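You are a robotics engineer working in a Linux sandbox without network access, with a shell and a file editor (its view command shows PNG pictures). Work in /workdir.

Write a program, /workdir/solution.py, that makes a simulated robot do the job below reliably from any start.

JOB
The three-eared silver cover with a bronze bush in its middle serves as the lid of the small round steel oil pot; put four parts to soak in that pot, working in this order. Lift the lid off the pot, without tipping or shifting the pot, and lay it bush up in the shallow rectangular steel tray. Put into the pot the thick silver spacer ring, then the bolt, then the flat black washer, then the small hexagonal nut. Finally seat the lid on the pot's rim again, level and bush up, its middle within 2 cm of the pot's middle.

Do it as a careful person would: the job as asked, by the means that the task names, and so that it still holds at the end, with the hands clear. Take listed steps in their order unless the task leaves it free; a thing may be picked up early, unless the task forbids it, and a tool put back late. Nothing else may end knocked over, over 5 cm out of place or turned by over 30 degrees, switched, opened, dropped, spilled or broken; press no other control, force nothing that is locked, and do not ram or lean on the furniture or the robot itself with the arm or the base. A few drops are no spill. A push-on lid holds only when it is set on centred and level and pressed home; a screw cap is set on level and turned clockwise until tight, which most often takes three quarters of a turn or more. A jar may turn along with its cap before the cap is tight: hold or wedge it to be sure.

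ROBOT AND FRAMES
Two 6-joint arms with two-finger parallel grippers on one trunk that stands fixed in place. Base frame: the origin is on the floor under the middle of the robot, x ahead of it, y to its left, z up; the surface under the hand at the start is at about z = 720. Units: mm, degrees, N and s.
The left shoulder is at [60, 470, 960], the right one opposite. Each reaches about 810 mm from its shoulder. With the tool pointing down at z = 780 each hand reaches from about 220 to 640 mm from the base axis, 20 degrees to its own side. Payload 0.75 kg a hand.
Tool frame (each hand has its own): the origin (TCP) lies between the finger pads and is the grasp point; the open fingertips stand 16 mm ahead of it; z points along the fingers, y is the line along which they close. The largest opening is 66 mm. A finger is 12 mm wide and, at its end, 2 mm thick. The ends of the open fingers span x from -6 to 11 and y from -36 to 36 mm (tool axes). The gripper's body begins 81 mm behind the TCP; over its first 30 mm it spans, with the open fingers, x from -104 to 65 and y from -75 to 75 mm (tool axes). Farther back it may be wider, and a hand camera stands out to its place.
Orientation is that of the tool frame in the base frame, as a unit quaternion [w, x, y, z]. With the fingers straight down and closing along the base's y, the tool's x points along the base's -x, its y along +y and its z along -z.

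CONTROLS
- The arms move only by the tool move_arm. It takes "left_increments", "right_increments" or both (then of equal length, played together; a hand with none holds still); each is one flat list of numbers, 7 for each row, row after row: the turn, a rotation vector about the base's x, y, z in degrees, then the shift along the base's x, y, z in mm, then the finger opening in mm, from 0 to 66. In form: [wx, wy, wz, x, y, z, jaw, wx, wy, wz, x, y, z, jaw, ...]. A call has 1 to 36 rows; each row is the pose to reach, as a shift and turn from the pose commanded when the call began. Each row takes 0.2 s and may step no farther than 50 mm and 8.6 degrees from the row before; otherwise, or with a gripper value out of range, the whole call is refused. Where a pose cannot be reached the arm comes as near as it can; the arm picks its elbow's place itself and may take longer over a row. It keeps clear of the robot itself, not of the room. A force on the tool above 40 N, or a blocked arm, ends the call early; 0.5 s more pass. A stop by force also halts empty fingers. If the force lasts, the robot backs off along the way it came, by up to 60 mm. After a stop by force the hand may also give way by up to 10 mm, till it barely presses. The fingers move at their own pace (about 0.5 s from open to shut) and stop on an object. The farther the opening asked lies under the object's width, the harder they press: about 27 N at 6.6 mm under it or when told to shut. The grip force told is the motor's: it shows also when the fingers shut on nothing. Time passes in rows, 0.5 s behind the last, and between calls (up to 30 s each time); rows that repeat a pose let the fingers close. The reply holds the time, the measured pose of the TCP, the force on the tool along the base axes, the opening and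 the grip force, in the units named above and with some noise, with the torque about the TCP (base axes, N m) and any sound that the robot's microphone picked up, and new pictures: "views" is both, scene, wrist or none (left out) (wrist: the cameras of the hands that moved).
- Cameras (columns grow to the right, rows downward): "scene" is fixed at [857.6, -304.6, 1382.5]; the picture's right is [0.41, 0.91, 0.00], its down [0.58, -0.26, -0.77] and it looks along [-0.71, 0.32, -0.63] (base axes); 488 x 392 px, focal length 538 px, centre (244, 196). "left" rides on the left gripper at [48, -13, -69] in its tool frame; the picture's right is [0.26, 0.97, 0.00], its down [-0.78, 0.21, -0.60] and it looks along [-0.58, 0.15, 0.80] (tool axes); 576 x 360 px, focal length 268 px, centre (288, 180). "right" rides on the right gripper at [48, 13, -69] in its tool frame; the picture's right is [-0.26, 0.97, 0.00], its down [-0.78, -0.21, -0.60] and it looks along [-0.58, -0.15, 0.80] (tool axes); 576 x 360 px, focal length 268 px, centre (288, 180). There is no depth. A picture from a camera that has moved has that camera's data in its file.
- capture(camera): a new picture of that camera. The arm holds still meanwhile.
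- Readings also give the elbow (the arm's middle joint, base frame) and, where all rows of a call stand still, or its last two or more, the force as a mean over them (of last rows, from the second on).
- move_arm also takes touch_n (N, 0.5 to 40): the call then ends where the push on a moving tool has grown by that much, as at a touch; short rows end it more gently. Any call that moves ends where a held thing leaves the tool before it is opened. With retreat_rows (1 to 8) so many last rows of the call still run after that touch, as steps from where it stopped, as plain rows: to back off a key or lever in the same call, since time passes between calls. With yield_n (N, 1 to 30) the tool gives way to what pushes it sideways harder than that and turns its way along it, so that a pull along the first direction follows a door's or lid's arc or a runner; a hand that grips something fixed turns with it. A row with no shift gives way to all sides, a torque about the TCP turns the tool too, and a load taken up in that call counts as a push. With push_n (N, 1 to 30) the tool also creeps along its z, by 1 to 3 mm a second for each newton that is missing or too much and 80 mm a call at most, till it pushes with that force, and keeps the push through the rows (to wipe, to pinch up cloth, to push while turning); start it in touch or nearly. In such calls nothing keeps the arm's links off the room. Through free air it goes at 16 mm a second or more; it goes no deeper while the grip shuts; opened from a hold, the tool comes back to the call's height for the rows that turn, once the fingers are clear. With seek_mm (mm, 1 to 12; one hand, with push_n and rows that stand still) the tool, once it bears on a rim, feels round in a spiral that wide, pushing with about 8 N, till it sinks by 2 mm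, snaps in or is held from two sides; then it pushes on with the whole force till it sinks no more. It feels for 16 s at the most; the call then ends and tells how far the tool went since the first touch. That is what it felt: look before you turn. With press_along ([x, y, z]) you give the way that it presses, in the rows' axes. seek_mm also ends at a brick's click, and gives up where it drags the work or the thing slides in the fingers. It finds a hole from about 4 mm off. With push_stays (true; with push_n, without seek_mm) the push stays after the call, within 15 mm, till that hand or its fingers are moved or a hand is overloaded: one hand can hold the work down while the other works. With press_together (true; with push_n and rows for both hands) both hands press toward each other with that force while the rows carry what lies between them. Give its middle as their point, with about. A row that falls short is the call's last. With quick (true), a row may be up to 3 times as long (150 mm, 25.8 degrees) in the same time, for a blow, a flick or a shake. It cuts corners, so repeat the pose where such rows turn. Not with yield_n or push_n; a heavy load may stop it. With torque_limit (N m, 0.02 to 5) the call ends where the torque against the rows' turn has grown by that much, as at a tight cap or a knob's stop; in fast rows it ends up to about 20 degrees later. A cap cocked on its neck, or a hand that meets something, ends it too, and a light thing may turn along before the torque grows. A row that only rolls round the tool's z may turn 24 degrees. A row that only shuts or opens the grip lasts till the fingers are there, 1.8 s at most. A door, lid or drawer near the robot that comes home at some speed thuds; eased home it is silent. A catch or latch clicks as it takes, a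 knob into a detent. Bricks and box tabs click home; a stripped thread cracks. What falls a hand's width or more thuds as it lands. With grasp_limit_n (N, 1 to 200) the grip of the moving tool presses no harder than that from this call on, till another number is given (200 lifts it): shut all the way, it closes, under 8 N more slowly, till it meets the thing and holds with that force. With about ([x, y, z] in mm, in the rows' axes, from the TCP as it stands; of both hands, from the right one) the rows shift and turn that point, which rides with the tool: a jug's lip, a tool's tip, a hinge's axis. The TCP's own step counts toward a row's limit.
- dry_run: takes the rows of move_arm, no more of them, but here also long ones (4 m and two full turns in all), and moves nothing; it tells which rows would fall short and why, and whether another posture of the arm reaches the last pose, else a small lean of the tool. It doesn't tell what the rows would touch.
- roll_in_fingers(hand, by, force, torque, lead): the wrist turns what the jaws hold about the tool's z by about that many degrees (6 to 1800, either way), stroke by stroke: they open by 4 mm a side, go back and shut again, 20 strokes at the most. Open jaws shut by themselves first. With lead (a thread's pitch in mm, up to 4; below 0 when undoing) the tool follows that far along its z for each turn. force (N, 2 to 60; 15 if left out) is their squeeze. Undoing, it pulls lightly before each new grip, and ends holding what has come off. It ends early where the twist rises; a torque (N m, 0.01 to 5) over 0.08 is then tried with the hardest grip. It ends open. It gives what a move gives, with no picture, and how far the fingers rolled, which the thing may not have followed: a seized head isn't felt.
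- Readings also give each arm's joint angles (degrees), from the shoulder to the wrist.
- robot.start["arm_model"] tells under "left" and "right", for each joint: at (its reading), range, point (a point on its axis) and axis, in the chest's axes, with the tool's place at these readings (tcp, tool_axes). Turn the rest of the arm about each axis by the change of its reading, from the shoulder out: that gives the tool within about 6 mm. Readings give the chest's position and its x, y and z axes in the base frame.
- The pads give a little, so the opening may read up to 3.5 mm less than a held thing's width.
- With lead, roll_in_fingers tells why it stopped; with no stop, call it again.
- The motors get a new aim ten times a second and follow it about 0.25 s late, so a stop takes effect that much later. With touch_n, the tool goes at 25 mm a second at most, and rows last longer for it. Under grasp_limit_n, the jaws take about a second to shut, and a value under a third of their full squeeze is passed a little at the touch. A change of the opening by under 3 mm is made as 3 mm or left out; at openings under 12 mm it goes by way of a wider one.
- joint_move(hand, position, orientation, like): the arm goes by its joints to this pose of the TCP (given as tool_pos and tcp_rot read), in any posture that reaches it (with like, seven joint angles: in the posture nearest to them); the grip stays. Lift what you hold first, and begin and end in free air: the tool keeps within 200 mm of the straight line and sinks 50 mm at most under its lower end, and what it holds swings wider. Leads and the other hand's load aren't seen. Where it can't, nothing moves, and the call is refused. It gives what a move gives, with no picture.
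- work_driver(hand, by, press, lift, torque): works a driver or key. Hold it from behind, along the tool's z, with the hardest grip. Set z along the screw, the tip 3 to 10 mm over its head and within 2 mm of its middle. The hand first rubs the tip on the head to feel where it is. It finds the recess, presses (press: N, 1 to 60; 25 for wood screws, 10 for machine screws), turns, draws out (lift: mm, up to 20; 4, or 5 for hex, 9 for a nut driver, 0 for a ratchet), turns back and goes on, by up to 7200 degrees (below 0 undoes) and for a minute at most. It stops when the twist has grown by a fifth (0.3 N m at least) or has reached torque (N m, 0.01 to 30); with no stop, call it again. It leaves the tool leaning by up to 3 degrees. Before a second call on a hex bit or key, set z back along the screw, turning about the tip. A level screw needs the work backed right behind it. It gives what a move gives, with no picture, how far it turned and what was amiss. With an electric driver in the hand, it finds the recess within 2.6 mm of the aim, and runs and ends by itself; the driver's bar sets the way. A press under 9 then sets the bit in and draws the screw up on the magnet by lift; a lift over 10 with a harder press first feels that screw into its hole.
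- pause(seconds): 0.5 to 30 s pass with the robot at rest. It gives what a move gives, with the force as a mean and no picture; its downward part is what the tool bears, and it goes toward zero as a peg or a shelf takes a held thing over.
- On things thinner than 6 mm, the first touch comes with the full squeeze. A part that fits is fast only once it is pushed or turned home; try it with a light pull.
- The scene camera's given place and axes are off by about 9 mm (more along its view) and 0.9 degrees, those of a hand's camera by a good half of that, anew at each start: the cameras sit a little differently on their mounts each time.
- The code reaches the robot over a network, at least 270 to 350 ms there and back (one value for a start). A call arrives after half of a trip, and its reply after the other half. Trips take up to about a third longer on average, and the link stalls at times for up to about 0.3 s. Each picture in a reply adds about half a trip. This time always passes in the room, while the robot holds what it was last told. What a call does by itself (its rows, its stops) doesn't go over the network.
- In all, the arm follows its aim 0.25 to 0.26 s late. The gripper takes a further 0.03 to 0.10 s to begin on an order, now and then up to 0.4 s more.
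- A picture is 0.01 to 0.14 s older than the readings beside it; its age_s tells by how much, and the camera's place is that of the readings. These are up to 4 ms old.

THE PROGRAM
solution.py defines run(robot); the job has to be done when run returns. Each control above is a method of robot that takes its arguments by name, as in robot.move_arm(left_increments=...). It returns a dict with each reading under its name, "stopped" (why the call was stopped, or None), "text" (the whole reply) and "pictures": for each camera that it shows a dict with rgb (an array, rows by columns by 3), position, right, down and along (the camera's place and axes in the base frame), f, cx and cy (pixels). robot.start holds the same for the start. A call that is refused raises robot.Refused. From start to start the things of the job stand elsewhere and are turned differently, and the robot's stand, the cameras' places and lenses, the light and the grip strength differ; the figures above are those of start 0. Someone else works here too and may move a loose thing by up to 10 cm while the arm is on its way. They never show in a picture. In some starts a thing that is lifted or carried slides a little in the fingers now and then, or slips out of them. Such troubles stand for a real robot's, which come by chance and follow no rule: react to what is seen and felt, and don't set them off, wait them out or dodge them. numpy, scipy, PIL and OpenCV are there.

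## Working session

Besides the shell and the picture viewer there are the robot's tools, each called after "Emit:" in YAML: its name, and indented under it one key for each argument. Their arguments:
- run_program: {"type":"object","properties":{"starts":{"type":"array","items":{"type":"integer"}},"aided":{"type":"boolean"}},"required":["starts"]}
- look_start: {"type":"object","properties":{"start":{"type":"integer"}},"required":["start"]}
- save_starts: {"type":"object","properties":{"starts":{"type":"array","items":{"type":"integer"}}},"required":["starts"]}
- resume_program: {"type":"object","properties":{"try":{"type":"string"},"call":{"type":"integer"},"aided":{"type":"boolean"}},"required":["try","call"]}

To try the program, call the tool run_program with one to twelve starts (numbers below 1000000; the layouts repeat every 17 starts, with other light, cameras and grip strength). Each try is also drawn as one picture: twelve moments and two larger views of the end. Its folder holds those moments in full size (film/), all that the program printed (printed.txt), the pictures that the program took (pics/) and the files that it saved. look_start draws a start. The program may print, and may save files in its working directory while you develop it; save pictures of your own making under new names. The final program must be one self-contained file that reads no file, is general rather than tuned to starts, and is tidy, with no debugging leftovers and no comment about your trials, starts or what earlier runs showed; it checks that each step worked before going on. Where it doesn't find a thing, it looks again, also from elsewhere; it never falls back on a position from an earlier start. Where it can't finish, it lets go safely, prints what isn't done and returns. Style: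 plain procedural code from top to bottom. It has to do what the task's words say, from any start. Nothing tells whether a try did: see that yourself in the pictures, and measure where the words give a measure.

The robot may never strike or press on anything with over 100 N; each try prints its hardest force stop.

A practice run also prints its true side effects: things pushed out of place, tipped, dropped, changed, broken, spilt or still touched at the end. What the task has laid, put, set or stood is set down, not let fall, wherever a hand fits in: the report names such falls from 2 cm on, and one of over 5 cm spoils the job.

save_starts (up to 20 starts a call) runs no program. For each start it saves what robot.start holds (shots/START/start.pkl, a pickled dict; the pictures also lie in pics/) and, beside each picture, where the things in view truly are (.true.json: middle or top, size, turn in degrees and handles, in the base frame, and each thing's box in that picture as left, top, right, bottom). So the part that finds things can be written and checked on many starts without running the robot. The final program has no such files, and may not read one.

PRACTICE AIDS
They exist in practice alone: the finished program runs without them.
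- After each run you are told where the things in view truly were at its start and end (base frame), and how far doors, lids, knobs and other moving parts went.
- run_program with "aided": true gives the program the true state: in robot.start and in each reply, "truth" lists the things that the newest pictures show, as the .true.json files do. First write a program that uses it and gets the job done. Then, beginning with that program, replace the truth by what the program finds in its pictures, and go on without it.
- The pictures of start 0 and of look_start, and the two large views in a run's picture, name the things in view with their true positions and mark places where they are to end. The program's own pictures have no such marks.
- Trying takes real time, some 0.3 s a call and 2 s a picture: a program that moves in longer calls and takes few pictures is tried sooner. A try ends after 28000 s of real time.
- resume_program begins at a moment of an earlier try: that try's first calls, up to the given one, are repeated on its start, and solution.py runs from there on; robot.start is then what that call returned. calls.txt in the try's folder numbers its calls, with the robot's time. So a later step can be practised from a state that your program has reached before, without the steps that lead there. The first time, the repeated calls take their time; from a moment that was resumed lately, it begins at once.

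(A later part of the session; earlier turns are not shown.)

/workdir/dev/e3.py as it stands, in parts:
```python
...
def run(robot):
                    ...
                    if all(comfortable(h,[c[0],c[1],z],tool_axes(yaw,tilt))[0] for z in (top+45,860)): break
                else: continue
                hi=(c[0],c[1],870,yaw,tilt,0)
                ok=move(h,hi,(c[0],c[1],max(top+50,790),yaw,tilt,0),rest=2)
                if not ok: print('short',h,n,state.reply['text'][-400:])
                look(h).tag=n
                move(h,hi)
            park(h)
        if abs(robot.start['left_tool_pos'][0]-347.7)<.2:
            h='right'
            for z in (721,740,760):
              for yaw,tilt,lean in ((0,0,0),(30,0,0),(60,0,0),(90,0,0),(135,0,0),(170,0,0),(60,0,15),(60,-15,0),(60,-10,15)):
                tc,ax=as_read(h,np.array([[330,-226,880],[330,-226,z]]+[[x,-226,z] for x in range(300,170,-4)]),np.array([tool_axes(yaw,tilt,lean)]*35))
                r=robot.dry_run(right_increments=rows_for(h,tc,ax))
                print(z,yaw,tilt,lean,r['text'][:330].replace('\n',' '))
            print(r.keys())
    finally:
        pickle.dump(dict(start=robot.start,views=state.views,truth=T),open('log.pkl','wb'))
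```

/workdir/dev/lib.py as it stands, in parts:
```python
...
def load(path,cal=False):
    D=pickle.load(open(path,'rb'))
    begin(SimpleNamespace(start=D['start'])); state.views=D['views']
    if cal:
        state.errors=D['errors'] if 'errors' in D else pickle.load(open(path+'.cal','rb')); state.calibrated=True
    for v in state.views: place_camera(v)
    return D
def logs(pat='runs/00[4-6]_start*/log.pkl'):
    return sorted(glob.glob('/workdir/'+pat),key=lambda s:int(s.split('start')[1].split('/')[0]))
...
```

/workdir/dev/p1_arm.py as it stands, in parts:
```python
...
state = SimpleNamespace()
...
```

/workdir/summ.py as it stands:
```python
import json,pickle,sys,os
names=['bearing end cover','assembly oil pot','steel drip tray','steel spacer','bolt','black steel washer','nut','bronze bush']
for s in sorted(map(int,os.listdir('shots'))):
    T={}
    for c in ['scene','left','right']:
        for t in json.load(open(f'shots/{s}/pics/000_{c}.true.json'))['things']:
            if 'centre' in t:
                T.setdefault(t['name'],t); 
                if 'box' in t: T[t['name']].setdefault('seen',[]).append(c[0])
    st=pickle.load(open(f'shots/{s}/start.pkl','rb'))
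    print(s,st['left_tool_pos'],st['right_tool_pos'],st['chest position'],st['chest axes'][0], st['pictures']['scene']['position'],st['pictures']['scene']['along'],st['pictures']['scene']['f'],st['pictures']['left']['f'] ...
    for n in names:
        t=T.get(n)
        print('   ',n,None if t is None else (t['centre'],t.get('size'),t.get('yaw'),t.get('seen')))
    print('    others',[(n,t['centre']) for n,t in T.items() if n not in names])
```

```bash
cd /workdir && python3 - <<'E'
exec(open('/workdir/dev/lib.py').read())
D=load(logs()[0],True)
for n,t in D['truth'].items(): print(n,{k:v for k,v in t.items() if k not in('name','box')})
print([ (v.hand[0],v.tag) for v in state.views])
E
cat dev/t3.py; python3 summ.py | grep -v others | cut -c1-110 | grep -E "^[0-9]|pot|tray|spacer|bolt|washer|nut" | awk '{ if ($1 ~ /^[0-9]/) printf "\n%s ", $1; else {match($0,/\(\[[^]]*\]/); printf "%s %s ", substr($NF,1,0) $1, substr($0,RSTART+1,RLENGTH-1)} }'
```

```text
bearing end cover {'centre': [400.0, -40.0, 780.0], 'size': [84.0, 84.0, 20.0], 'yaw': -90.0, 'tilt': 0, 'foot_top_z': [770.0, 790.0]}
steel spacer {'centre': [325.0, -94.0, 728.0], 'size': [42.0, 42.0, 16.0], 'yaw': 87.0, 'tilt': 0, 'foot_top_z': [720.0, 736.0]}
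assembly oil pot {'centre': [400.0, -40.0, 745.0], 'size': [80.0, 80.0, 50.0], 'yaw': -90.0, 'tilt': 0, 'foot_top_z': [720.0, 770.0]}
bolt {'centre': [327.0, -323.0, 729.0], 'size': [58.0, 20.0, 17.0], 'yaw': -76.0, 'tilt': 0, 'foot_top_z': [720.0, 737.0]}
black steel washer {'centre': [262.0, -214.0, 721.0], 'size': [25.0, 25.0, 3.0], 'yaw': 49.0, 'tilt': 0, 'foot_top_z': [720.0, 723.0]}
nut {'centre': [289.0, 69.0, 724.0], 'size': [19.0, 16.0, 8.0], 'yaw': -73.0, 'tilt': 0, 'foot_top_z': [720.0, 728.0]}
bronze bush {'centre': [400.0, -40.0, 791.0], 'moves': 'slides', 'axis': [0.0, 0.0, -1.0], 'now': 0.0, 'shut_open': [0.0, 11.0]}
black clamp lever {'centre': [530.0, 29.0, 794.0], 'handles': [[530.0, 9.0, 799.0]], 'moves': 'turns', 'axis': [0.0, 0.0, 1.0], 'pivot': [530.0, 45.0, 775.0], 'now': 0.0, 'shut_open': [0.0, 90.0]}
gauge power key {'centre': [578.0, -330.0, 855.0], 'handles': [[576.0, -330.0, 855.0]], 'moves': 'slides', 'axis': [1.0, 0.0, 0.0], 'now': -0.0, 'shut_open': [0.0, 2.0]}
red air valve {'centre': [546.0, 170.0, 794.0], 'handles': [[566.0, 170.0, 799.0]], 'moves': 'turns', 'axis': [0.0, 0.0, 1.0], 'pivot': [530.0, 170.0, 775.0], 'now': 90.0, 'shut_open': [0.0, 90.0]}
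steel drip tray {'centre': [313.0, 227.0, 732.0], 'size': [170.0, 210.0, 25.0], 'yaw': 7.0, 'tilt': 0, 'foot_top_z': [720.0, 745.0]}
gauge lifting lever {'centre': [595.0, -374.0, 858.0], 'handles': [[568.0, -378.0, 858.0]], 'moves': 'turns', 'axis': [0.0, 1.0, 0.0], 'pivot': [620.0, -356.0, 858.0], 'now': -0.0, 'shut_open': [0.0, 60.0]}
gauge plunger {'centre': [590.0, -330.0, 801.0], 'moves': 'slides', 'axis': [0.0, 0.0, 1.0], 'now': -0.0, 'shut_open': [0.0, 37.0]}
taper roller bearing {'centre': [510.0, 280.0, 735.0], 'size': [55.0, 55.0, 22.0], 'yaw': 0.0, 'tilt': 0, 'foot_top_z': [724.0, 746.0]}
bearing outer ring {'centre': [605.0, 278.0, 732.0], 'size': [69.0, 66.0, 16.0], 'yaw': -90.0, 'tilt': 0, 'foot_top_z': [724.0, 740.0]}
bolts drawer {'centre': [336.0, -270.0, 597.0], 'handles': [[162.0, -270.0, 605.0]], 'moves': 'slides', 'axis': [-1.0, 0.0, 0.0], 'now': 0.0, 'shut_open': [0.0, 360.0]}
blue parts tray {'centre': [560.0, 400.0, 729.0], 'size': [340.0, 200.0, 18.0], 'yaw': -90.0, 'tilt': 0, 'foot_top_z': [720.0, 738.0]}
plugs drawer {'centre': [336.0, 230.0, 597.0], 'handles': [[162.0, 230.0, 605.0]], 'moves': 'slides', 'axis': [-1.0, 0.0, 0.0], 'now': 0.0, 'shut_open': [0.0, 360.0]}
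[('r', 'survey'), ('r', 'survey'), ('r', 'survey'), ('r', 'survey'), ('r', 'survey'), ('r', 'survey'), ('r', 'survey'), ('r', 'survey'), ('r', 'survey'), ('r', 'survey'), ('l', 'survey'), ('l', 'survey'), ('l', 'survey'), ('l', 'survey'), ('l', 'survey'), ('l', 'survey'), ('l', 'survey'), ('l', 'survey'), ('l', 'survey'), ('l', 'survey'), ('r', 'bolt'), ('r', 'black steel washer'), ('r', 'steel spacer'), ('r', 'nut'), ('r', 'bearing end cover'), ('l', 'nut'), ('l', 'bearing end cover')]
exec(open('/workdir/dev/lib.py').read())
for f in logs():
    D=load(f,True)
    V=[v for v in state.views if v.tag=='survey']
    pairs=pair_landmarks(V); first,second=pairs[:,:2].T.astype(int)
    G=[]
    for hand in HANDS:
        own=[i for i,v in enumerate(V) if v.hand==hand]
        tip,_,points,axes=forward(hand,[V[i].angles for i in own])
        G.append((own,points,axes,gravity_torque(points,axes,tip),np.array([V[i].read_place for i in own]),np.array([V[i].read_axes for i in own]),np.array([V[i].angles for i in own])))
    def cams(E):
        places,frames=np.zeros((len(V),3)),np.zeros((len(V),3,3))
        for e,(own,points,axes,torque,rp,ra,ang) in zip(E.reshape(2,-1),G):
            rot,shift=correction(e,points,axes,torque)
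            u=points[:,2]-points[:,1];w=points[:,4]-points[:,2]
            places[own]=np.einsum("nij,nj->ni",rot,rp+ra@e[8:11])+shift+e[14:17]+u/306*e[17]+w/300*e[18]
            frames[own]=rot@ra@turn(e[11:14])
            Q=turn(np.r_[e[19:21],0]); places[own]=(places[own]-points[0,1])@Q.T+points[0,1]; frames[own]=Q@frames[own]
        return places,frames
    def misses(E):
        places,frames=cams(E)
        fs=E.reshape(2,-1)[(np.arange(20)<10).astype(int),21]/268
        ra=pairs[:,2:5].copy();ra[:,2]*=1+fs[first];rb=pairs[:,5:8].copy();rb[:,2]*=1+fs[second]
        a=np.einsum("nij,nj->ni",frames[first],ra);b=np.einsum("nij,nj->ni",frames[second],rb);B=places[second]-places[first]
        n,n2=np.cross(B,a),np.cross(B,b)
        return 268.4*(n*b).sum(1)/np.sqrt((n**2+n2**2).sum(1))
    T=D['truth']; print(f[14:-8],len(pairs))
    z=1e-3
    for name,ex in (('base',[z]*8),('shift',[4,4,4]+[z]*5),('links',[z,z,z,3,3,z,z,z]),('tilt',[z]*5+[1,1,z]),('f',[z]*7+[3])):
        sp=np.tile([2.5,1.0,1.5,4,2,2.5,0.05,0.1,4,4,8,0.5,0.5,0.5]+ex,2)
        E=np.concatenate([np.r_[state.errors[h],np.zeros(8)] for h in HANDS])
        for sc in np.geomspace(2,.5,10):
            m=misses(E); w=sc/(sc**2+m**2)/1.5
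            J=np.stack([(misses(E+1e-4*s)-m)/1e-4 for s in np.eye(len(E))],1)
            E=E-np.linalg.lstsq(np.vstack([J*w[:,None],np.diag(1/sp)]),np.r_[m*w,E/sp],rcond=None)[0]
        m=misses(E); pl,fr=cams(E)
        for v,a,b in zip(V,pl,fr): v.place,v.axes=a,b
        k=np.array(ex)>z
        print('  ',name,'%.2f %.0f'%((abs(m)<1).mean(),(m**2/(m**2+.25)).sum()),E.reshape(2,-1)[:,14:][:,k].ravel(),'bush',tri(V,np.r_[T['bronze bush']['centre'][:2],801.],(10,14),'gold'))

0 assembly [400.0, -40.0, 745.0] steel [313.0, 227.0, 732.0] steel [325.0, -94.0, 728.0] bolt [327.0, -323.0, 729.0] black [262.0, -214.0, 721.0] nut [289.0, 69.0, 724.0] 
1 assembly [402.0, 0.0, 745.0] steel [328.0, 231.0, 732.0] steel [365.0, -167.0, 728.0] bolt [472.0, -226.0, 729.0] black [251.0, -107.0, 721.0] nut [270.0, -3.0, 724.0] 
2 assembly [347.0, 0.0, 745.0] steel [287.0, 180.0, 732.0] steel [464.0, -62.0, 728.0] bolt [394.0, -272.0, 729.0] black [261.0, 1.0, 721.0] nut [303.0, -68.0, 724.0] 
3 assembly [400.0, -36.0, 745.0] steel [318.0, 213.0, 732.0] steel [402.0, -171.0, 728.0] bolt [398.0, -274.0, 729.0] black [322.0, -136.0, 721.0] nut [282.0, 3.0, 724.0] 
4 assembly [400.0, -86.0, 745.0] steel [288.0, 150.0, 732.0] steel [369.0, -196.0, 728.0] bolt [249.0, -168.0, 729.0] black [326.0, -128.0, 721.0] nut [313.0, -186.0, 724.0] 
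5 assembly [400.0, -50.0, 745.0] steel [413.0, 115.0, 732.0] steel [337.0, -269.0, 728.0] bolt [269.0, -332.0, 729.0] black [256.0, -268.0, 721.0] nut [309.0, -67.0, 724.0] 
6 assembly [400.0, -25.0, 745.0] steel [312.0, 297.0, 732.0] steel [338.0, -146.0, 728.0] bolt [381.0, -338.0, 729.0] black [268.0, -85.0, 721.0] nut [356.0, 40.0, 724.0] 
7 assembly [328.0, 0.0, 745.0] steel [261.0, 190.0, 732.0] steel [402.0, -217.0, 728.0] bolt [233.0, -226.0, 729.0] black [290.0, -188.0, 721.0] nut [266.0, -97.0, 724.0] 
8 assembly [334.0, 50.0, 745.0] steel [274.0, 230.0, 732.0] steel [315.0, -75.0, 728.0] bolt [365.0, -169.0, 729.0] black  nut [256.0, 112.0, 724.0] 
9 assembly [400.0, -61.0, 745.0] steel [290.0, 119.0, 732.0] steel [353.0, -157.0, 728.0] bolt [379.0, -245.0, 729.0] black [280.0, -286.0, 721.0] nut [275.0, -97.0, 724.0] 
10 assembly [490.0, 50.0, 745.0] steel [419.0, 252.0, 732.0] steel [357.0, -92.0, 728.0] bolt [412.0, -280.0, 729.0] black [354.0, -2.0, 721.0] nut [387.0, 76.0, 724.0] 
11 assembly [500.0, -50.0, 745.0] steel [397.0, 263.0, 732.0] steel [398.0, -234.0, 728.0] bolt [456.0, -214.0, 729.0] black [367.0, -134.0, 721.0] nut [435.0, -96.0, 724.0] 
12 assembly [400.0, -50.0, 745.0] steel [320.0, 248.0, 732.0] steel [529.0, -179.0, 728.0] bolt [283.0, -133.0, 729.0] black [255.0, -244.0, 721.0] nut [334.0, -131.0, 724.0] 
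13 assembly [529.0, 34.0, 745.0] steel [558.0, 227.0, 732.0] steel [407.0, -95.0, 728.0] bolt [342.0, -153.0, 729.0] black [411.0, 15.0, 721.0] nut [450.0, 129.0, 724.0] 
14 assembly [450.0, -22.0, 745.0] steel [383.0, 197.0, 732.0] steel [436.0, -144.0, 728.0] bolt [393.0, -325.0, 729.0] black [302.0, -43.0, 721.0] nut [254.0, 81.0, 724.0] 
15 assembly [350.0, 0.0, 745.0] steel [347.0, 146.0, 732.0] steel [354.0, -89.0, 728.0] bolt [292.0, -258.0, 729.0] black [255.0, -137.0, 721.0] nut [285.0, -25.0, 724.0] 
16 assembly [545.0, -21.0, 745.0] steel [620.0, 227.0, 732.0] steel [520.0, -113.0, 728.0] bolt [344.0, -211.0, 729.0] black [437.0, -44.0, 721.0] nut [361.0, 66.0, 724.0] 
```

View /workdir/start0/pics/000_scene.png

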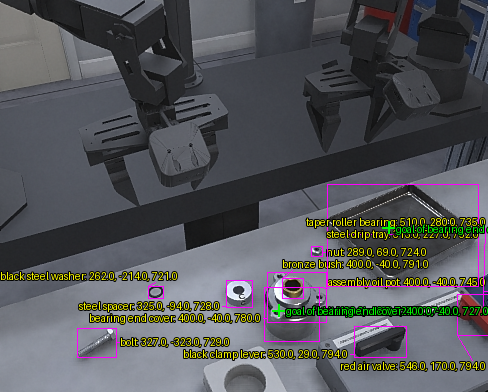

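```bash
cd /workdir && python3 - <<'E'
import json
d=json.load(open('shots/0/pics/000_scene.true.json'))
print(d.keys())
for t in d['things']:
    if 'goal' in t['name'] or 'centre' not in t: print(t)
E
python3 - <<'E'
import re
s=open('/workdir/dev/e3.py').read()
i=s.index("        if abs(robot.start['left_tool_pos']"); j=s.index("    finally:")
open('/workdir/dev/e4.py','w').write(s[:i]+s[j:])
E
cat dev/p1_arm.py dev/p2_cal.py dev/e4.py > solution.py; python3 -c "import ast;ast.parse(open('/workdir/solution.py').read())"
```

```text
dict_keys(['time_s', 'things'])
{'name': 'steel drip tray', 'top': [313.0, 227.0, 723.0], 'size': [158.0, 198.0], 'yaw': 7.0}
```

Emit:
run_program:
  starts: [9,10,11,12,13,14,15,16]
  aided: true

```text
start 9: the program ran to its end; ended at 124 s after 66 calls; force stops 1, the hardest at 40 N; side effects: none; picture: runs/006_start9/film.png
truly, at the start (base frame, mm): bearing end cover middle [400.0, -61.0, 780.0], turned -90.0 degrees; steel drip tray top [290.0, 119.0, 723.0], turned -109.0 degrees; steel spacer middle [353.0, -157.0, 728.0], turned 48.0 degrees; assembly oil pot middle [400.0, -61.0, 745.0], turned -90.0 degrees; bolt middle [379.0, -245.0, 729.0], turned 67.0 degrees; black steel washer middle [280.0, -286.0, 721.0], turned 22.0 degrees; nut middle [275.0, -97.0, 724.0], turned -141.0 degrees; bronze bush middle [400.0, -61.0, 791.0], slid to 0.0 (shut 0.0, open 11.0); black clamp lever middle [530.0, -21.0, 794.0], turned to 0.0 degrees (shut 0.0, open 90.0); gauge power key middle [578.0, -380.0, 855.0], slid to -0.0 (shut 0.0, open 2.0); steel drip tray middle [290.0, 119.0, 732.0], turned -109.0 degrees; red air valve middle [546.0, 120.0, 794.0], turned to 90.0 degrees (shut 0.0, open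 90.0); gauge lifting lever middle [595.0, -424.0, 858.0], turned to -0.0 degrees (shut 0.0, open 60.0); gauge plunger middle [590.0, -380.0, 801.0], slid to -0.0 (shut 0.0, open 37.0); bearing outer ring middle [605.0, 257.0, 732.0], turned -90.0 degrees; taper roller bearing middle [510.0, 339.0, 735.0], turned -30.0 degrees
truly, at the end (base frame, mm): bearing end cover middle [400.0, -61.0, 780.0], turned -90.0 degrees; steel drip tray top [290.0, 119.0, 723.0], turned -109.0 degrees; steel spacer middle [353.0, -157.0, 728.0], turned 48.0 degrees; assembly oil pot middle [400.0, -61.0, 745.0], turned -90.0 degrees; bolt middle [379.0, -245.0, 729.0], turned 67.0 degrees; black steel washer middle [280.0, -286.0, 721.0], turned 22.0 degrees; nut middle [275.0, -97.0, 724.0], turned -141.0 degrees; gauge power key middle [578.0, -380.0, 855.0], slid to -0.0 (shut 0.0, open 2.0); gauge lifting lever middle [595.0, -424.0, 858.0], turned to -0.0 degrees (shut 0.0, open 60.0); gauge plunger middle [590.0, -380.0, 801.0], slid to -0.0 (shut 0.0, open 37.0); bronze bush middle [400.0, -61.0, 791.0], slid to 0.0 (shut 0.0, open 11.0); steel drip tray middle [290.0, 119.0, 732.0], turned -109.0 degrees; red air valve middle [546.0, 120.0, 794.0], turned to 90.0 degrees (shut 0.0, open 90.0); black clamp lever middle [530.0, -21.0, 794.0], turned to 0.0 degrees (shut 0.0, open 90.0)
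truly, parts that move: bronze bush slides from 0 (shut) to 11 (open) mm: 0 at the start, 0 to 0 on the way, 0 at the end; black clamp lever turns from 0 (shut) to 90 (open) degrees: 0 at the start, 0 to 0 on the way, 0 at the end; gauge power key slides from 0 (shut) to 2 (open) mm: -0 at the start, -0 to -0 on the way, -0 at the end; red air valve turns from 0 (shut) to 90 (open) degrees: 90 at the start, 90 to 90 on the way, 90 at the end; gauge lifting lever turns from 0 (shut) to 60 (open) degrees: -0 at the start, -0 to -0 on the way, -0 at the end; gauge plunger slides from 0 (shut) to 37 (open) mm: -0 at the start, -0 to -0 on the way, -0 at the end; bolts drawer slides from 0 (shut) to 360 (open) mm: 0 at the start, 0 to 0 on the way, 0 at the end; plugs drawer slides from 0 (shut) to 360 (open) mm: 0 at the start, 0 to 0 on the way, 0 at the end
short left bearing end cover 8.0]
right_elbow: [70.1, -464.9, 1266.1]
left joints allow a turn about the tool's z of: [200.0, -150.0]
chest position: [-0.0, 0.0, 960.0]
chest axes: [[1.0, 0.0, 0.0], [0.0, 1.0, 0.0], [0.0, 0.0, 1.0]]
stops so far: 1, the hardest at 40 N
stopped in row 6 (left hand): the force on the tool passed its limit at 40 N (the readings are from after the stop); the commanded pose is now the measured one

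start 10: the program ran to its end; ended at 127 s after 66 calls; force stops 0; side effects: none; picture: runs/006_start10/film.png
truly, at the start (base frame, mm): bearing end cover middle [490.0, 50.0, 780.0], turned -90.0 degrees; steel drip tray top [419.0, 252.0, 723.0], turned -88.0 degrees; steel spacer middle [357.0, -92.0, 728.0], turned 5.0 degrees; assembly oil pot middle [490.0, 50.0, 745.0], turned -90.0 degrees; bolt middle [412.0, -280.0, 729.0], turned 12.0 degrees; black steel washer middle [354.0, -2.0, 721.0], turned 162.0 degrees; nut middle [387.0, 76.0, 724.0], turned -100.0 degrees; bronze bush middle [490.0, 50.0, 791.0], slid to 0.0 (shut 0.0, open 11.0); steel drip tray middle [419.0, 252.0, 732.0], turned -88.0 degrees; red air valve middle [696.0, 170.0, 794.0], turned to 90.0 degrees (shut 0.0, open 90.0); black clamp lever middle [680.0, 29.0, 794.0], turned to 0.0 degrees (shut 0.0, open 90.0); taper roller bearing middle [600.0, 370.0, 735.0], turned 0.0 degrees; plugs drawer middle [486.0, 230.0, 597.0], slid to 0.0 (shut 0.0, open 360.0); bearing outer ring middle [695.0, 368.0, 732.0], turned -90.0 degrees
truly, at the end (base frame, mm): bearing end cover middle [490.0, 50.0, 780.0], turned -90.0 degrees; steel drip tray top [419.0, 252.0, 723.0], turned -88.0 degrees; steel spacer middle [357.0, -92.0, 728.0], turned 5.0 degrees; assembly oil pot middle [490.0, 50.0, 745.0], turned -90.0 degrees; bolt middle [412.0, -280.0, 729.0], turned 12.0 degrees; black steel washer middle [354.0, -2.0, 721.0], turned 162.0 degrees; nut middle [387.0, 76.0, 724.0], turned -100.0 degrees; steel drip tray middle [419.0, 252.0, 732.0], turned -88.0 degrees; taper roller bearing middle [600.0, 370.0, 735.0], turned 0.0 degrees; bronze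 bush middle [490.0, 50.0, 791.0], slid to 0.0 (shut 0.0, open 11.0); gauge power key middle [728.0, -330.0, 855.0], slid to -0.0 (shut 0.0, open 2.0); bolts drawer middle [486.0, -270.0, 597.0], slid to 0.0 (shut 0.0, open 360.0); plugs drawer middle [486.0, 230.0, 597.0], slid to 0.0 (shut 0.0, open 360.0); gauge lifting lever middle [745.0, -374.0, 858.0], turned to -0.0 degrees (shut 0.0, open 60.0); blue parts tray middle [650.0, 490.0, 729.0], turned -90.0 degrees; red air valve middle [696.0, 170.0, 794.0], turned to 90.0 degrees (shut 0.0, open 90.0)
truly, parts that move: bronze bush slides from 0 (shut) to 11 (open) mm: 0 at the start, 0 to 0 on the way, 0 at the end; red air valve turns from 0 (shut) to 90 (open) degrees: 90 at the start, 90 to 90 on the way, 90 at the end; black clamp lever turns from 0 (shut) to 90 (open) degrees: 0 at the start, 0 to 0 on the way, 0 at the end; plugs drawer slides from 0 (shut) to 360 (open) mm: 0 at the start, 0 to 0 on the way, 0 at the end; bolts drawer slides from 0 (shut) to 360 (open) mm: 0 at the start, 0 to 0 on the way, 0 at the end; gauge power key slides from 0 (shut) to 2 (open) mm: -0 at the start, -0 to -0 on the way, -0 at the end; gauge plunger slides from 0 (shut) to 37 (open) mm: -0 at the start, -0 to -0 on the way, -0 at the end; gauge lifting lever turns from 0 (shut) to 60 (open) degrees: -0 at the start, -0 to -0 on the way, -0 at the end

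start 11: the program ran to its end; ended at 125 s after 66 calls; force stops 0; side effects: none; picture: runs/006_start11/film.png
truly, at the start (base frame, mm): bearing end cover middle [500.0, -50.0, 780.0], turned -90.0 degrees; steel drip tray top [397.0, 263.0, 723.0], turned 13.0 degrees; steel spacer middle [398.0, -234.0, 728.0], turned 93.0 degrees; assembly oil pot middle [500.0, -50.0, 745.0], turned -90.0 degrees; bolt middle [456.0, -214.0, 729.0], turned 67.0 degrees; black steel washer middle [367.0, -134.0, 721.0], turned -46.0 degrees; nut middle [435.0, -96.0, 724.0], turned -105.0 degrees; bronze bush middle [500.0, -50.0, 791.0], slid to 0.0 (shut 0.0, open 11.0); steel drip tray middle [397.0, 263.0, 732.0], turned 13.0 degrees; black clamp lever middle [630.0, -21.0, 794.0], turned to 0.0 degrees (shut 0.0, open 90.0); red air valve middle [646.0, 120.0, 794.0], turned to 90.0 degrees (shut 0.0, open 90.0); gauge power key middle [678.0, -380.0, 855.0], slid to -0.0 (shut 0.0, open 2.0); gauge lifting lever middle [695.0, -424.0, 858.0], turned to -0.0 degrees (shut 0.0, open 60.0); gauge plunger middle [690.0, -380.0, 801.0], slid to -0.0 (shut 0.0, open 37.0)
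truly, at the end (base frame, mm): bearing end cover middle [500.0, -50.0, 780.0], turned -90.0 degrees; steel drip tray top [397.0, 263.0, 723.0], turned 13.0 degrees; steel spacer middle [398.0, -234.0, 728.0], turned 93.0 degrees; assembly oil pot middle [500.0, -50.0, 745.0], turned -90.0 degrees; bolt middle [456.0, -214.0, 729.0], turned 67.0 degrees; black steel washer middle [367.0, -134.0, 721.0], turned -46.0 degrees; nut middle [435.0, -96.0, 724.0], turned -105.0 degrees; steel drip tray middle [397.0, 263.0, 732.0], turned 13.0 degrees; gauge power key middle [678.0, -380.0, 855.0], slid to -0.0 (shut 0.0, open 2.0); bronze bush middle [500.0, -50.0, 791.0], slid to 0.0 (shut 0.0, open 11.0); gauge lifting lever middle [695.0, -424.0, 858.0], turned to -0.0 degrees (shut 0.0, open 60.0); bolts drawer middle [436.0, -320.0, 597.0], slid to 0.0 (shut 0.0, open 360.0); gauge plunger middle [690.0, -380.0, 801.0], slid to -0.0 (shut 0.0, open 37.0); red air valve middle [646.0, 120.0, 794.0], turned to 90.0 degrees (shut 0.0, open 90.0); blue parts tray middle [660.0, 390.0, 729.0], turned -90.0 degrees
truly, parts that move: bronze bush slides from 0 (shut) to 11 (open) mm: 0 at the start, 0 to 0 on the way, 0 at the end; black clamp lever turns from 0 (shut) to 90 (open) degrees: 0 at the start, 0 to 0 on the way, 0 at the end; red air valve turns from 0 (shut) to 90 (open) degrees: 90 at the start, 90 to 90 on the way, 90 at the end; gauge power key slides from 0 (shut) to 2 (open) mm: -0 at the start, -0 to -0 on the way, -0 at the end; gauge lifting lever turns from 0 (shut) to 60 (open) degrees: -0 at the start, -0 to -0 on the way, -0 at the end; gauge plunger slides from 0 (shut) to 37 (open) mm: -0 at the start, -0 to -0 on the way, -0 at the end; plugs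 drawer slides from 0 (shut) to 360 (open) mm: 0 at the start, 0 to 0 on the way, 0 at the end; bolts drawer slides from 0 (shut) to 360 (open) mm: 0 at the start, 0 to 0 on the way, 0 at the end

start 12: the program ran to its end; ended at 128 s after 66 calls; force stops 0; side effects: none; picture: runs/006_start12/film.png
truly, at the start (base frame, mm): bearing end cover middle [400.0, -50.0, 780.0], turned -90.0 degrees; steel drip tray top [320.0, 248.0, 723.0], turned 173.0 degrees; steel spacer middle [529.0, -179.0, 728.0], turned 159.0 degrees; assembly oil pot middle [400.0, -50.0, 745.0], turned -90.0 degrees; bolt middle [283.0, -133.0, 729.0], turned -47.0 degrees; black steel washer middle [255.0, -244.0, 721.0], turned -4.0 degrees; nut middle [334.0, -131.0, 724.0], turned -124.0 degrees; gauge power key middle [628.0, -430.0, 855.0], slid to -0.0 (shut 0.0, open 2.0); bronze bush middle [400.0, -50.0, 791.0], slid to 0.0 (shut 0.0, open 11.0); gauge lifting lever middle [645.0, -474.0, 858.0], turned to -0.0 degrees (shut 0.0, open 60.0); gauge plunger middle [640.0, -430.0, 801.0], slid to -0.0 (shut 0.0, open 37.0); black clamp lever middle [580.0, -71.0, 794.0], turned to 0.0 degrees (shut 0.0, open 90.0); steel drip tray middle [320.0, 248.0, 732.0], turned 173.0 degrees; red air valve middle [596.0, 70.0, 794.0], turned to 90.0 degrees (shut 0.0, open 90.0)
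truly, at the end (base frame, mm): bearing end cover middle [400.0, -50.0, 780.0], turned -90.0 degrees; steel drip tray top [320.0, 248.0, 723.0], turned 173.0 degrees; steel spacer middle [529.0, -179.0, 728.0], turned 159.0 degrees; assembly oil pot middle [400.0, -50.0, 745.0], turned -90.0 degrees; bolt middle [283.0, -133.0, 729.0], turned -47.0 degrees; black steel washer middle [255.0, -244.0, 721.0], turned -4.0 degrees; nut middle [334.0, -131.0, 724.0], turned -124.0 degrees; steel drip tray middle [320.0, 248.0, 732.0], turned 173.0 degrees; taper roller bearing middle [510.0, 270.0, 735.0], turned 0.0 degrees; gauge power key middle [628.0, -430.0, 855.0], slid to -0.0 (shut 0.0, open 2.0); bronze bush middle [400.0, -50.0, 791.0], slid to 0.0 (shut 0.0, open 11.0); blue parts tray middle [560.0, 390.0, 729.0], turned -90.0 degrees; gauge lifting lever middle [645.0, -474.0, 858.0], turned to -0.0 degrees (shut 0.0, open 60.0); gauge plunger middle [640.0, -430.0, 801.0], slid to -0.0 (shut 0.0, open 37.0); black clamp lever middle [580.0, -71.0, 794.0], turned to 0.0 degrees (shut 0.0, open 90.0); red air valve middle [596.0, 70.0, 794.0], turned to 90.0 degrees (shut 0.0, open 90.0)
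truly, parts that move: gauge power key slides from 0 (shut) to 2 (open) mm: -0 at the start, -0 to -0 on the way, -0 at the end; bronze bush slides from 0 (shut) to 11 (open) mm: 0 at the start, 0 to 0 on the way, 0 at the end; gauge lifting lever turns from 0 (shut) to 60 (open) degrees: -0 at the start, -0 to -0 on the way, -0 at the end; gauge plunger slides from 0 (shut) to 37 (open) mm: -0 at the start, -0 to -0 on the way, -0 at the end; black clamp lever turns from 0 (shut) to 90 (open) degrees: 0 at the start, 0 to 0 on the way, 0 at the end; red air valve turns from 0 (shut) to 90 (open) degrees: 90 at the start, 90 to 90 on the way, 90 at the end; bolts drawer slides from 0 (shut) to 360 (open) mm: 0 at the start, 0 to 0 on the way, 0 at the end; plugs drawer slides from 0 (shut) to 360 (open) mm: 0 at the start, 0 to 0 on the way, 0 at the end

start 13: the program ran to its end; ended at 131 s after 66 calls; force stops 0; side effects: none; picture: runs/006_start13/film.png
truly, at the start (base frame, mm): bearing end cover middle [529.0, 34.0, 780.0], turned -135.0 degrees; steel drip tray top [558.0, 227.0, 723.0], turned 56.0 degrees; steel spacer middle [407.0, -95.0, 728.0], turned -144.0 degrees; assembly oil pot middle [529.0, 34.0, 745.0], turned -135.0 degrees; bolt middle [342.0, -153.0, 729.0], turned -102.0 degrees; black steel washer middle [411.0, 15.0, 721.0], turned -48.0 degrees; nut middle [450.0, 129.0, 724.0], turned -81.0 degrees; gauge power key middle [423.0, -324.0, 855.0], slid to -0.0 (shut 0.0, open 2.0); steel drip tray middle [558.0, 227.0, 732.0], turned 56.0 degrees; gauge lifting lever middle [404.0, -367.0, 858.0], turned to -0.0 degrees (shut 0.0, open 60.0); bronze bush middle [529.0, 34.0, 791.0], slid to 0.0 (shut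 0.0, open 11.0); gauge plunger middle [431.0, -332.0, 801.0], slid to -0.0 (shut 0.0, open 37.0); black clamp lever middle [643.0, -36.0, 794.0], turned to 0.0 degrees (shut 0.0, open 90.0); bolts drawer middle [294.0, -110.0, 597.0], slid to 0.0 (shut 0.0, open 360.0); red air valve middle [753.0, 53.0, 794.0], turned to 90.0 degrees (shut 0.0, open 90.0)
truly, at the end (base frame, mm): bearing end cover middle [529.0, 34.0, 780.0], turned -135.0 degrees; steel drip tray top [558.0, 227.0, 723.0], turned 56.0 degrees; steel spacer middle [407.0, -95.0, 728.0], turned -144.0 degrees; assembly oil pot middle [529.0, 34.0, 745.0], turned -135.0 degrees; bolt middle [342.0, -153.0, 729.0], turned -102.0 degrees; black steel washer middle [411.0, 15.0, 721.0], turned -48.0 degrees; nut middle [450.0, 129.0, 724.0], turned -81.0 degrees; gauge lifting lever middle [404.0, -367.0, 858.0], turned to -0.0 degrees (shut 0.0, open 60.0); gauge power key middle [423.0, -324.0, 855.0], slid to -0.0 (shut 0.0, open 2.0); gauge plunger middle [431.0, -332.0, 801.0], slid to -0.0 (shut 0.0, open 37.0); press ram middle [233.0, -658.0, 926.0], slid to 0.0 (shut 0.0, open 45.0); steel drip tray middle [558.0, 227.0, 732.0], turned 56.0 degrees; bronze bush middle [529.0, 34.0, 791.0], slid to 0.0 (shut 0.0, open 11.0); red degreaser wick tin middle [615.0, -516.0, 744.0], turned -135.0 degrees
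truly, parts that move: gauge power key slides from 0 (shut) to 2 (open) mm: -0 at the start, -0 to -0 on the way, -0 at the end; gauge lifting lever turns from 0 (shut) to 60 (open) degrees: -0 at the start, -0 to -0 on the way, -0 at the end; bronze bush slides from 0 (shut) to 11 (open) mm: 0 at the start, 0 to 0 on the way, 0 at the end; gauge plunger slides from 0 (shut) to 37 (open) mm: -0 at the start, -0 to -0 on the way, -0 at the end; black clamp lever turns from 0 (shut) to 90 (open) degrees: 0 at the start, 0 to 0 on the way, 0 at the end; bolts drawer slides from 0 (shut) to 360 (open) mm: 0 at the start, 0 to 0 on the way, 0 at the end; red air valve turns from 0 (shut) to 90 (open) degrees: 90 at the start, 90 to 90 on the way, 90 at the end; press ram slides from 0 (shut) to 45 (open) mm: 0 at the start, 0 to 0 on the way, 0 at the end

start 14: the program ran to its end; ended at 126 s after 66 calls; force stops 2, the hardest at 40 N; side effects: none; picture: runs/006_start14/film.png
truly, at the start (base frame, mm): bearing end cover middle [450.0, -22.0, 780.0], turned -90.0 degrees; steel drip tray top [383.0, 197.0, 723.0], turned 173.0 degrees; steel spacer middle [436.0, -144.0, 728.0], turned 81.0 degrees; assembly oil pot middle [450.0, -22.0, 745.0], turned -90.0 degrees; bolt middle [393.0, -325.0, 729.0], turned -93.0 degrees; black steel washer middle [302.0, -43.0, 721.0], turned -176.0 degrees; nut middle [254.0, 81.0, 724.0], turned -111.0 degrees; bronze bush middle [450.0, -22.0, 791.0], slid to 0.0 (shut 0.0, open 11.0); steel drip tray middle [383.0, 197.0, 732.0], turned 173.0 degrees; red air valve middle [596.0, 70.0, 794.0], turned to 90.0 degrees (shut 0.0, open 90.0); black clamp lever middle [580.0, -71.0, 794.0], turned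 to 0.0 degrees (shut 0.0, open 90.0); taper roller bearing middle [560.0, 298.0, 735.0], turned 0.0 degrees; taper roller bearing middle [560.0, 378.0, 735.0], turned -30.0 degrees
truly, at the end (base frame, mm): bearing end cover middle [450.0, -22.0, 780.0], turned -90.0 degrees; steel drip tray top [383.0, 197.0, 723.0], turned 173.0 degrees; steel spacer middle [436.0, -144.0, 728.0], turned 81.0 degrees; assembly oil pot middle [450.0, -22.0, 745.0], turned -90.0 degrees; bolt middle [393.0, -325.0, 729.0], turned -93.0 degrees; black steel washer middle [302.0, -43.0, 721.0], turned -176.0 degrees; nut middle [254.0, 81.0, 724.0], turned -111.0 degrees; steel drip tray middle [383.0, 197.0, 732.0], turned 173.0 degrees; gauge power key middle [628.0, -430.0, 855.0], slid to -0.0 (shut 0.0, open 2.0); gauge lifting lever middle [645.0, -474.0, 858.0], turned to -0.0 degrees (shut 0.0, open 60.0); bronze bush middle [450.0, -22.0, 791.0], slid to 0.0 (shut 0.0, open 11.0); gauge plunger middle [640.0, -430.0, 801.0], slid to -0.0 (shut 0.0, open 37.0); black clamp lever middle [580.0, -71.0, 794.0], turned to 0.0 degrees (shut 0.0, open 90.0); red air valve middle [596.0, 70.0, 794.0], turned to 90.0 degrees (shut 0.0, open 90.0)
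truly, parts that move: bronze bush slides from 0 (shut) to 11 (open) mm: 0 at the start, 0 to 0 on the way, 0 at the end; red air valve turns from 0 (shut) to 90 (open) degrees: 90 at the start, 90 to 90 on the way, 90 at the end; black clamp lever turns from 0 (shut) to 90 (open) degrees: 0 at the start, 0 to 0 on the way, 0 at the end; gauge power key slides from 0 (shut) to 2 (open) mm: -0 at the start, -0 to -0 on the way, -0 at the end; bolts drawer slides from 0 (shut) to 360 (open) mm: 0 at the start, 0 to 0 on the way, 0 at the end; gauge plunger slides from 0 (shut) to 37 (open) mm: -0 at the start, -0 to -0 on the way, -0 at the end; plugs drawer slides from 0 (shut) to 360 (open) mm: 0 at the start, 0 to 0 on the way, 0 at the end; gauge lifting lever turns from 0 (shut) to 60 (open) degrees: -0 at the start, -0 to -0 on the way, -0 at the end
short right bearing end cover 5]
right_elbow: [163.9, -208.0, 1079.0]
right joints allow a turn about the tool's z of: [130.0, -220.0]
chest position: [0.1, 0.1, 960.0]
chest axes: [[1.0, 0.0, 0.0], [0.0, 1.0, 0.0], [0.0, 0.0, 1.0]]
stops so far: 1, the hardest at 40 N
stopped in row 3 (right hand): the force on the tool passed its limit at 40 N (the readings are from after the stop); the commanded pose is now the measured one

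start 15: the program ran to its end; ended at 124 s after 66 calls; force stops 0; side effects: none; picture: runs/006_start15/film.png
truly, at the start (base frame, mm): bearing end cover middle [350.0, 0.0, 780.0], turned -90.0 degrees; steel drip tray top [347.0, 146.0, 723.0], turned 89.0 degrees; steel spacer middle [354.0, -89.0, 728.0], turned 14.0 degrees; assembly oil pot middle [350.0, 0.0, 745.0], turned -90.0 degrees; bolt middle [292.0, -258.0, 729.0], turned -140.0 degrees; black steel washer middle [255.0, -137.0, 721.0], turned 156.0 degrees; nut middle [285.0, -25.0, 724.0], turned 177.0 degrees; bronze bush middle [350.0, 0.0, 791.0], slid to 0.0 (shut 0.0, open 11.0); gauge power key middle [578.0, -380.0, 855.0], slid to -0.0 (shut 0.0, open 2.0); black clamp lever middle [530.0, -21.0, 794.0], turned to 0.0 degrees (shut 0.0, open 90.0); steel drip tray middle [347.0, 146.0, 732.0], turned 89.0 degrees; gauge plunger middle [590.0, -380.0, 801.0], slid to -0.0 (shut 0.0, open 37.0); red air valve middle [546.0, 120.0, 794.0], turned to 90.0 degrees (shut 0.0, open 90.0); taper roller bearing middle [460.0, 320.0, 735.0], turned 0.0 degrees
truly, at the end (base frame, mm): bearing end cover middle [350.0, 0.0, 780.0], turned -90.0 degrees; steel drip tray top [347.0, 146.0, 723.0], turned 89.0 degrees; steel spacer middle [354.0, -89.0, 728.0], turned 14.0 degrees; assembly oil pot middle [350.0, 0.0, 745.0], turned -90.0 degrees; bolt middle [292.0, -258.0, 729.0], turned -140.0 degrees; black steel washer middle [255.0, -137.0, 721.0], turned 156.0 degrees; nut middle [285.0, -25.0, 724.0], turned 177.0 degrees; gauge power key middle [578.0, -380.0, 855.0], slid to -0.0 (shut 0.0, open 2.0); gauge lifting lever middle [595.0, -424.0, 858.0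], turned to -0.0 degrees (shut 0.0, open 60.0); steel drip tray middle [347.0, 146.0, 732.0], turned 89.0 degrees; gauge plunger middle [590.0, -380.0, 801.0], slid to -0.0 (shut 0.0, open 37.0); red air valve middle [546.0, 120.0, 794.0], turned to 90.0 degrees (shut 0.0, open 90.0); bronze bush middle [350.0, 0.0, 791.0], slid to 0.0 (shut 0.0, open 11.0); black clamp lever middle [530.0, -21.0, 794.0], turned to 0.0 degrees (shut 0.0, open 90.0)
truly, parts that move: bronze bush slides from 0 (shut) to 11 (open) mm: 0 at the start, 0 to 0 on the way, 0 at the end; gauge power key slides from 0 (shut) to 2 (open) mm: -0 at the start, -0 to -0 on the way, -0 at the end; black clamp lever turns from 0 (shut) to 90 (open) degrees: 0 at the start, 0 to 0 on the way, 0 at the end; gauge plunger slides from 0 (shut) to 37 (open) mm: -0 at the start, -0 to -0 on the way, -0 at the end; red air valve turns from 0 (shut) to 90 (open) degrees: 90 at the start, 90 to 90 on the way, 90 at the end; plugs drawer slides from 0 (shut) to 360 (open) mm: 0 at the start, 0 to 0 on the way, 0 at the end; bolts drawer slides from 0 (shut) to 360 (open) mm: 0 at the start, 0 to 0 on the way, 0 at the end; gauge lifting lever turns from 0 (shut) to 60 (open) degrees: -0 at the start, -0 to -0 on the way, -0 at the end

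start 16: the program ran to its end; ended at 126 s after 66 calls; force stops 0; side effects: none; picture: runs/006_start16/film.png
truly, at the start (base frame, mm): bearing end cover middle [545.0, -21.0, 780.0], turned -135.0 degrees; steel drip tray top [620.0, 227.0, 723.0], turned -119.0 degrees; steel spacer middle [520.0, -113.0, 728.0], turned -149.0 degrees; assembly oil pot middle [545.0, -21.0, 745.0], turned -135.0 degrees; bolt middle [344.0, -211.0, 729.0], turned -67.0 degrees; black steel washer middle [437.0, -44.0, 721.0], turned -119.0 degrees; nut middle [361.0, 66.0, 724.0], turned -87.0 degrees; bronze bush middle [545.0, -21.0, 791.0], slid to 0.0 (shut 0.0, open 11.0); steel drip tray middle [620.0, 227.0, 732.0], turned -119.0 degrees; gauge lifting lever middle [404.0, -438.0, 858.0], turned to -0.0 degrees (shut 0.0, open 60.0); gauge plunger middle [431.0, -403.0, 801.0], slid to -0.0 (shut 0.0, open 37.0); black clamp lever middle [643.0, -106.0, 794.0], turned to 0.0 degrees (shut 0.0, open 90.0)
truly, at the end (base frame, mm): bearing end cover middle [545.0, -21.0, 780.0], turned -135.0 degrees; steel drip tray top [620.0, 227.0, 723.0], turned -119.0 degrees; steel spacer middle [520.0, -113.0, 728.0], turned -149.0 degrees; assembly oil pot middle [545.0, -21.0, 745.0], turned -135.0 degrees; bolt middle [344.0, -211.0, 729.0], turned -67.0 degrees; black steel washer middle [437.0, -44.0, 721.0], turned -119.0 degrees; nut middle [361.0, 66.0, 724.0], turned -87.0 degrees; gauge power key middle [423.0, -395.0, 855.0], slid to -0.0 (shut 0.0, open 2.0); gauge lifting lever middle [404.0, -438.0, 858.0], turned to -0.0 degrees (shut 0.0, open 60.0); gauge plunger middle [431.0, -403.0, 801.0], slid to -0.0 (shut 0.0, open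 37.0); steel drip tray middle [620.0, 227.0, 732.0], turned -119.0 degrees; bronze bush middle [545.0, -21.0, 791.0], slid to 0.0 (shut 0.0, open 11.0); black clamp lever middle [643.0, -106.0, 794.0], turned to 0.0 degrees (shut 0.0, open 90.0)
truly, parts that move: bronze bush slides from 0 (shut) to 11 (open) mm: 0 at the start, 0 to 0 on the way, 0 at the end; gauge lifting lever turns from 0 (shut) to 60 (open) degrees: -0 at the start, -0 to -0 on the way, -0 at the end; gauge plunger slides from 0 (shut) to 37 (open) mm: -0 at the start, -0 to -0 on the way, -0 at the end; black clamp lever turns from 0 (shut) to 90 (open) degrees: 0 at the start, 0 to 0 on the way, 0 at the end; bolts drawer slides from 0 (shut) to 360 (open) mm: 0 at the start, 0 to 0 on the way, 0 at the end; gauge power key slides from 0 (shut) to 2 (open) mm: -0 at the start, -0 to -0 on the way, -0 at the end; red air valve turns from 0 (shut) to 90 (open) degrees: 90 at the start, 90 to 90 on the way, 90 at the end; plugs drawer slides from 0 (shut) to 360 (open) mm: 0 at the start, 0 to 0 on the way, 0 at the end
```

```bash
cd /workdir && tail -12 runs/006_start9/calls.txt | cut -c1-260; echo; grep -n -i -B2 -A2 stop runs/006_start14/calls.txt | cut -c1-260; cat runs/006_start14/printed.txt | head -30; ls runs/006_start14 runs/006_start14/film
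```

```text
55 103.0 s move_arm
56 105.6 s move_arm
57 106.0 s capture
58 107.3 s move_arm
59 110.1 s move_arm
60 114.5 s move_arm
61 114.8 s capture
62 116.8 s move_arm
63 118.6 s move_arm
64 118.9 s capture
65 120.6 s move_arm
66 124.0 s move_arm

short right bearing end cover 5]
right_elbow: [163.9, -208.0, 1079.0]
right joints allow a turn about the tool's z of: [130.0, -220.0]
chest position: [0.1, 0.1, 960.0]
chest axes: [[1.0, 0.0, 0.0], [0.0, 1.0, 0.0], [0.0, 0.0, 1.0]]
stops so far: 1, the hardest at 40 N
stopped in row 3 (right hand): the force on the tool passed its limit at 40 N (the readings are from after the stop); the commanded pose is now the measured one
runs/006_start14:
calls.txt
film
film.png
log.pkl
pics
printed.txt
solution.py

runs/006_start14/film:
00_0s.png
01_15s.png
02_25s.png
03_41s.png
04_51s.png
05_56s.png
06_72s.png
07_82s.png
08_93s.png
09_103s.png
10_112s.png
11_126s.png
```

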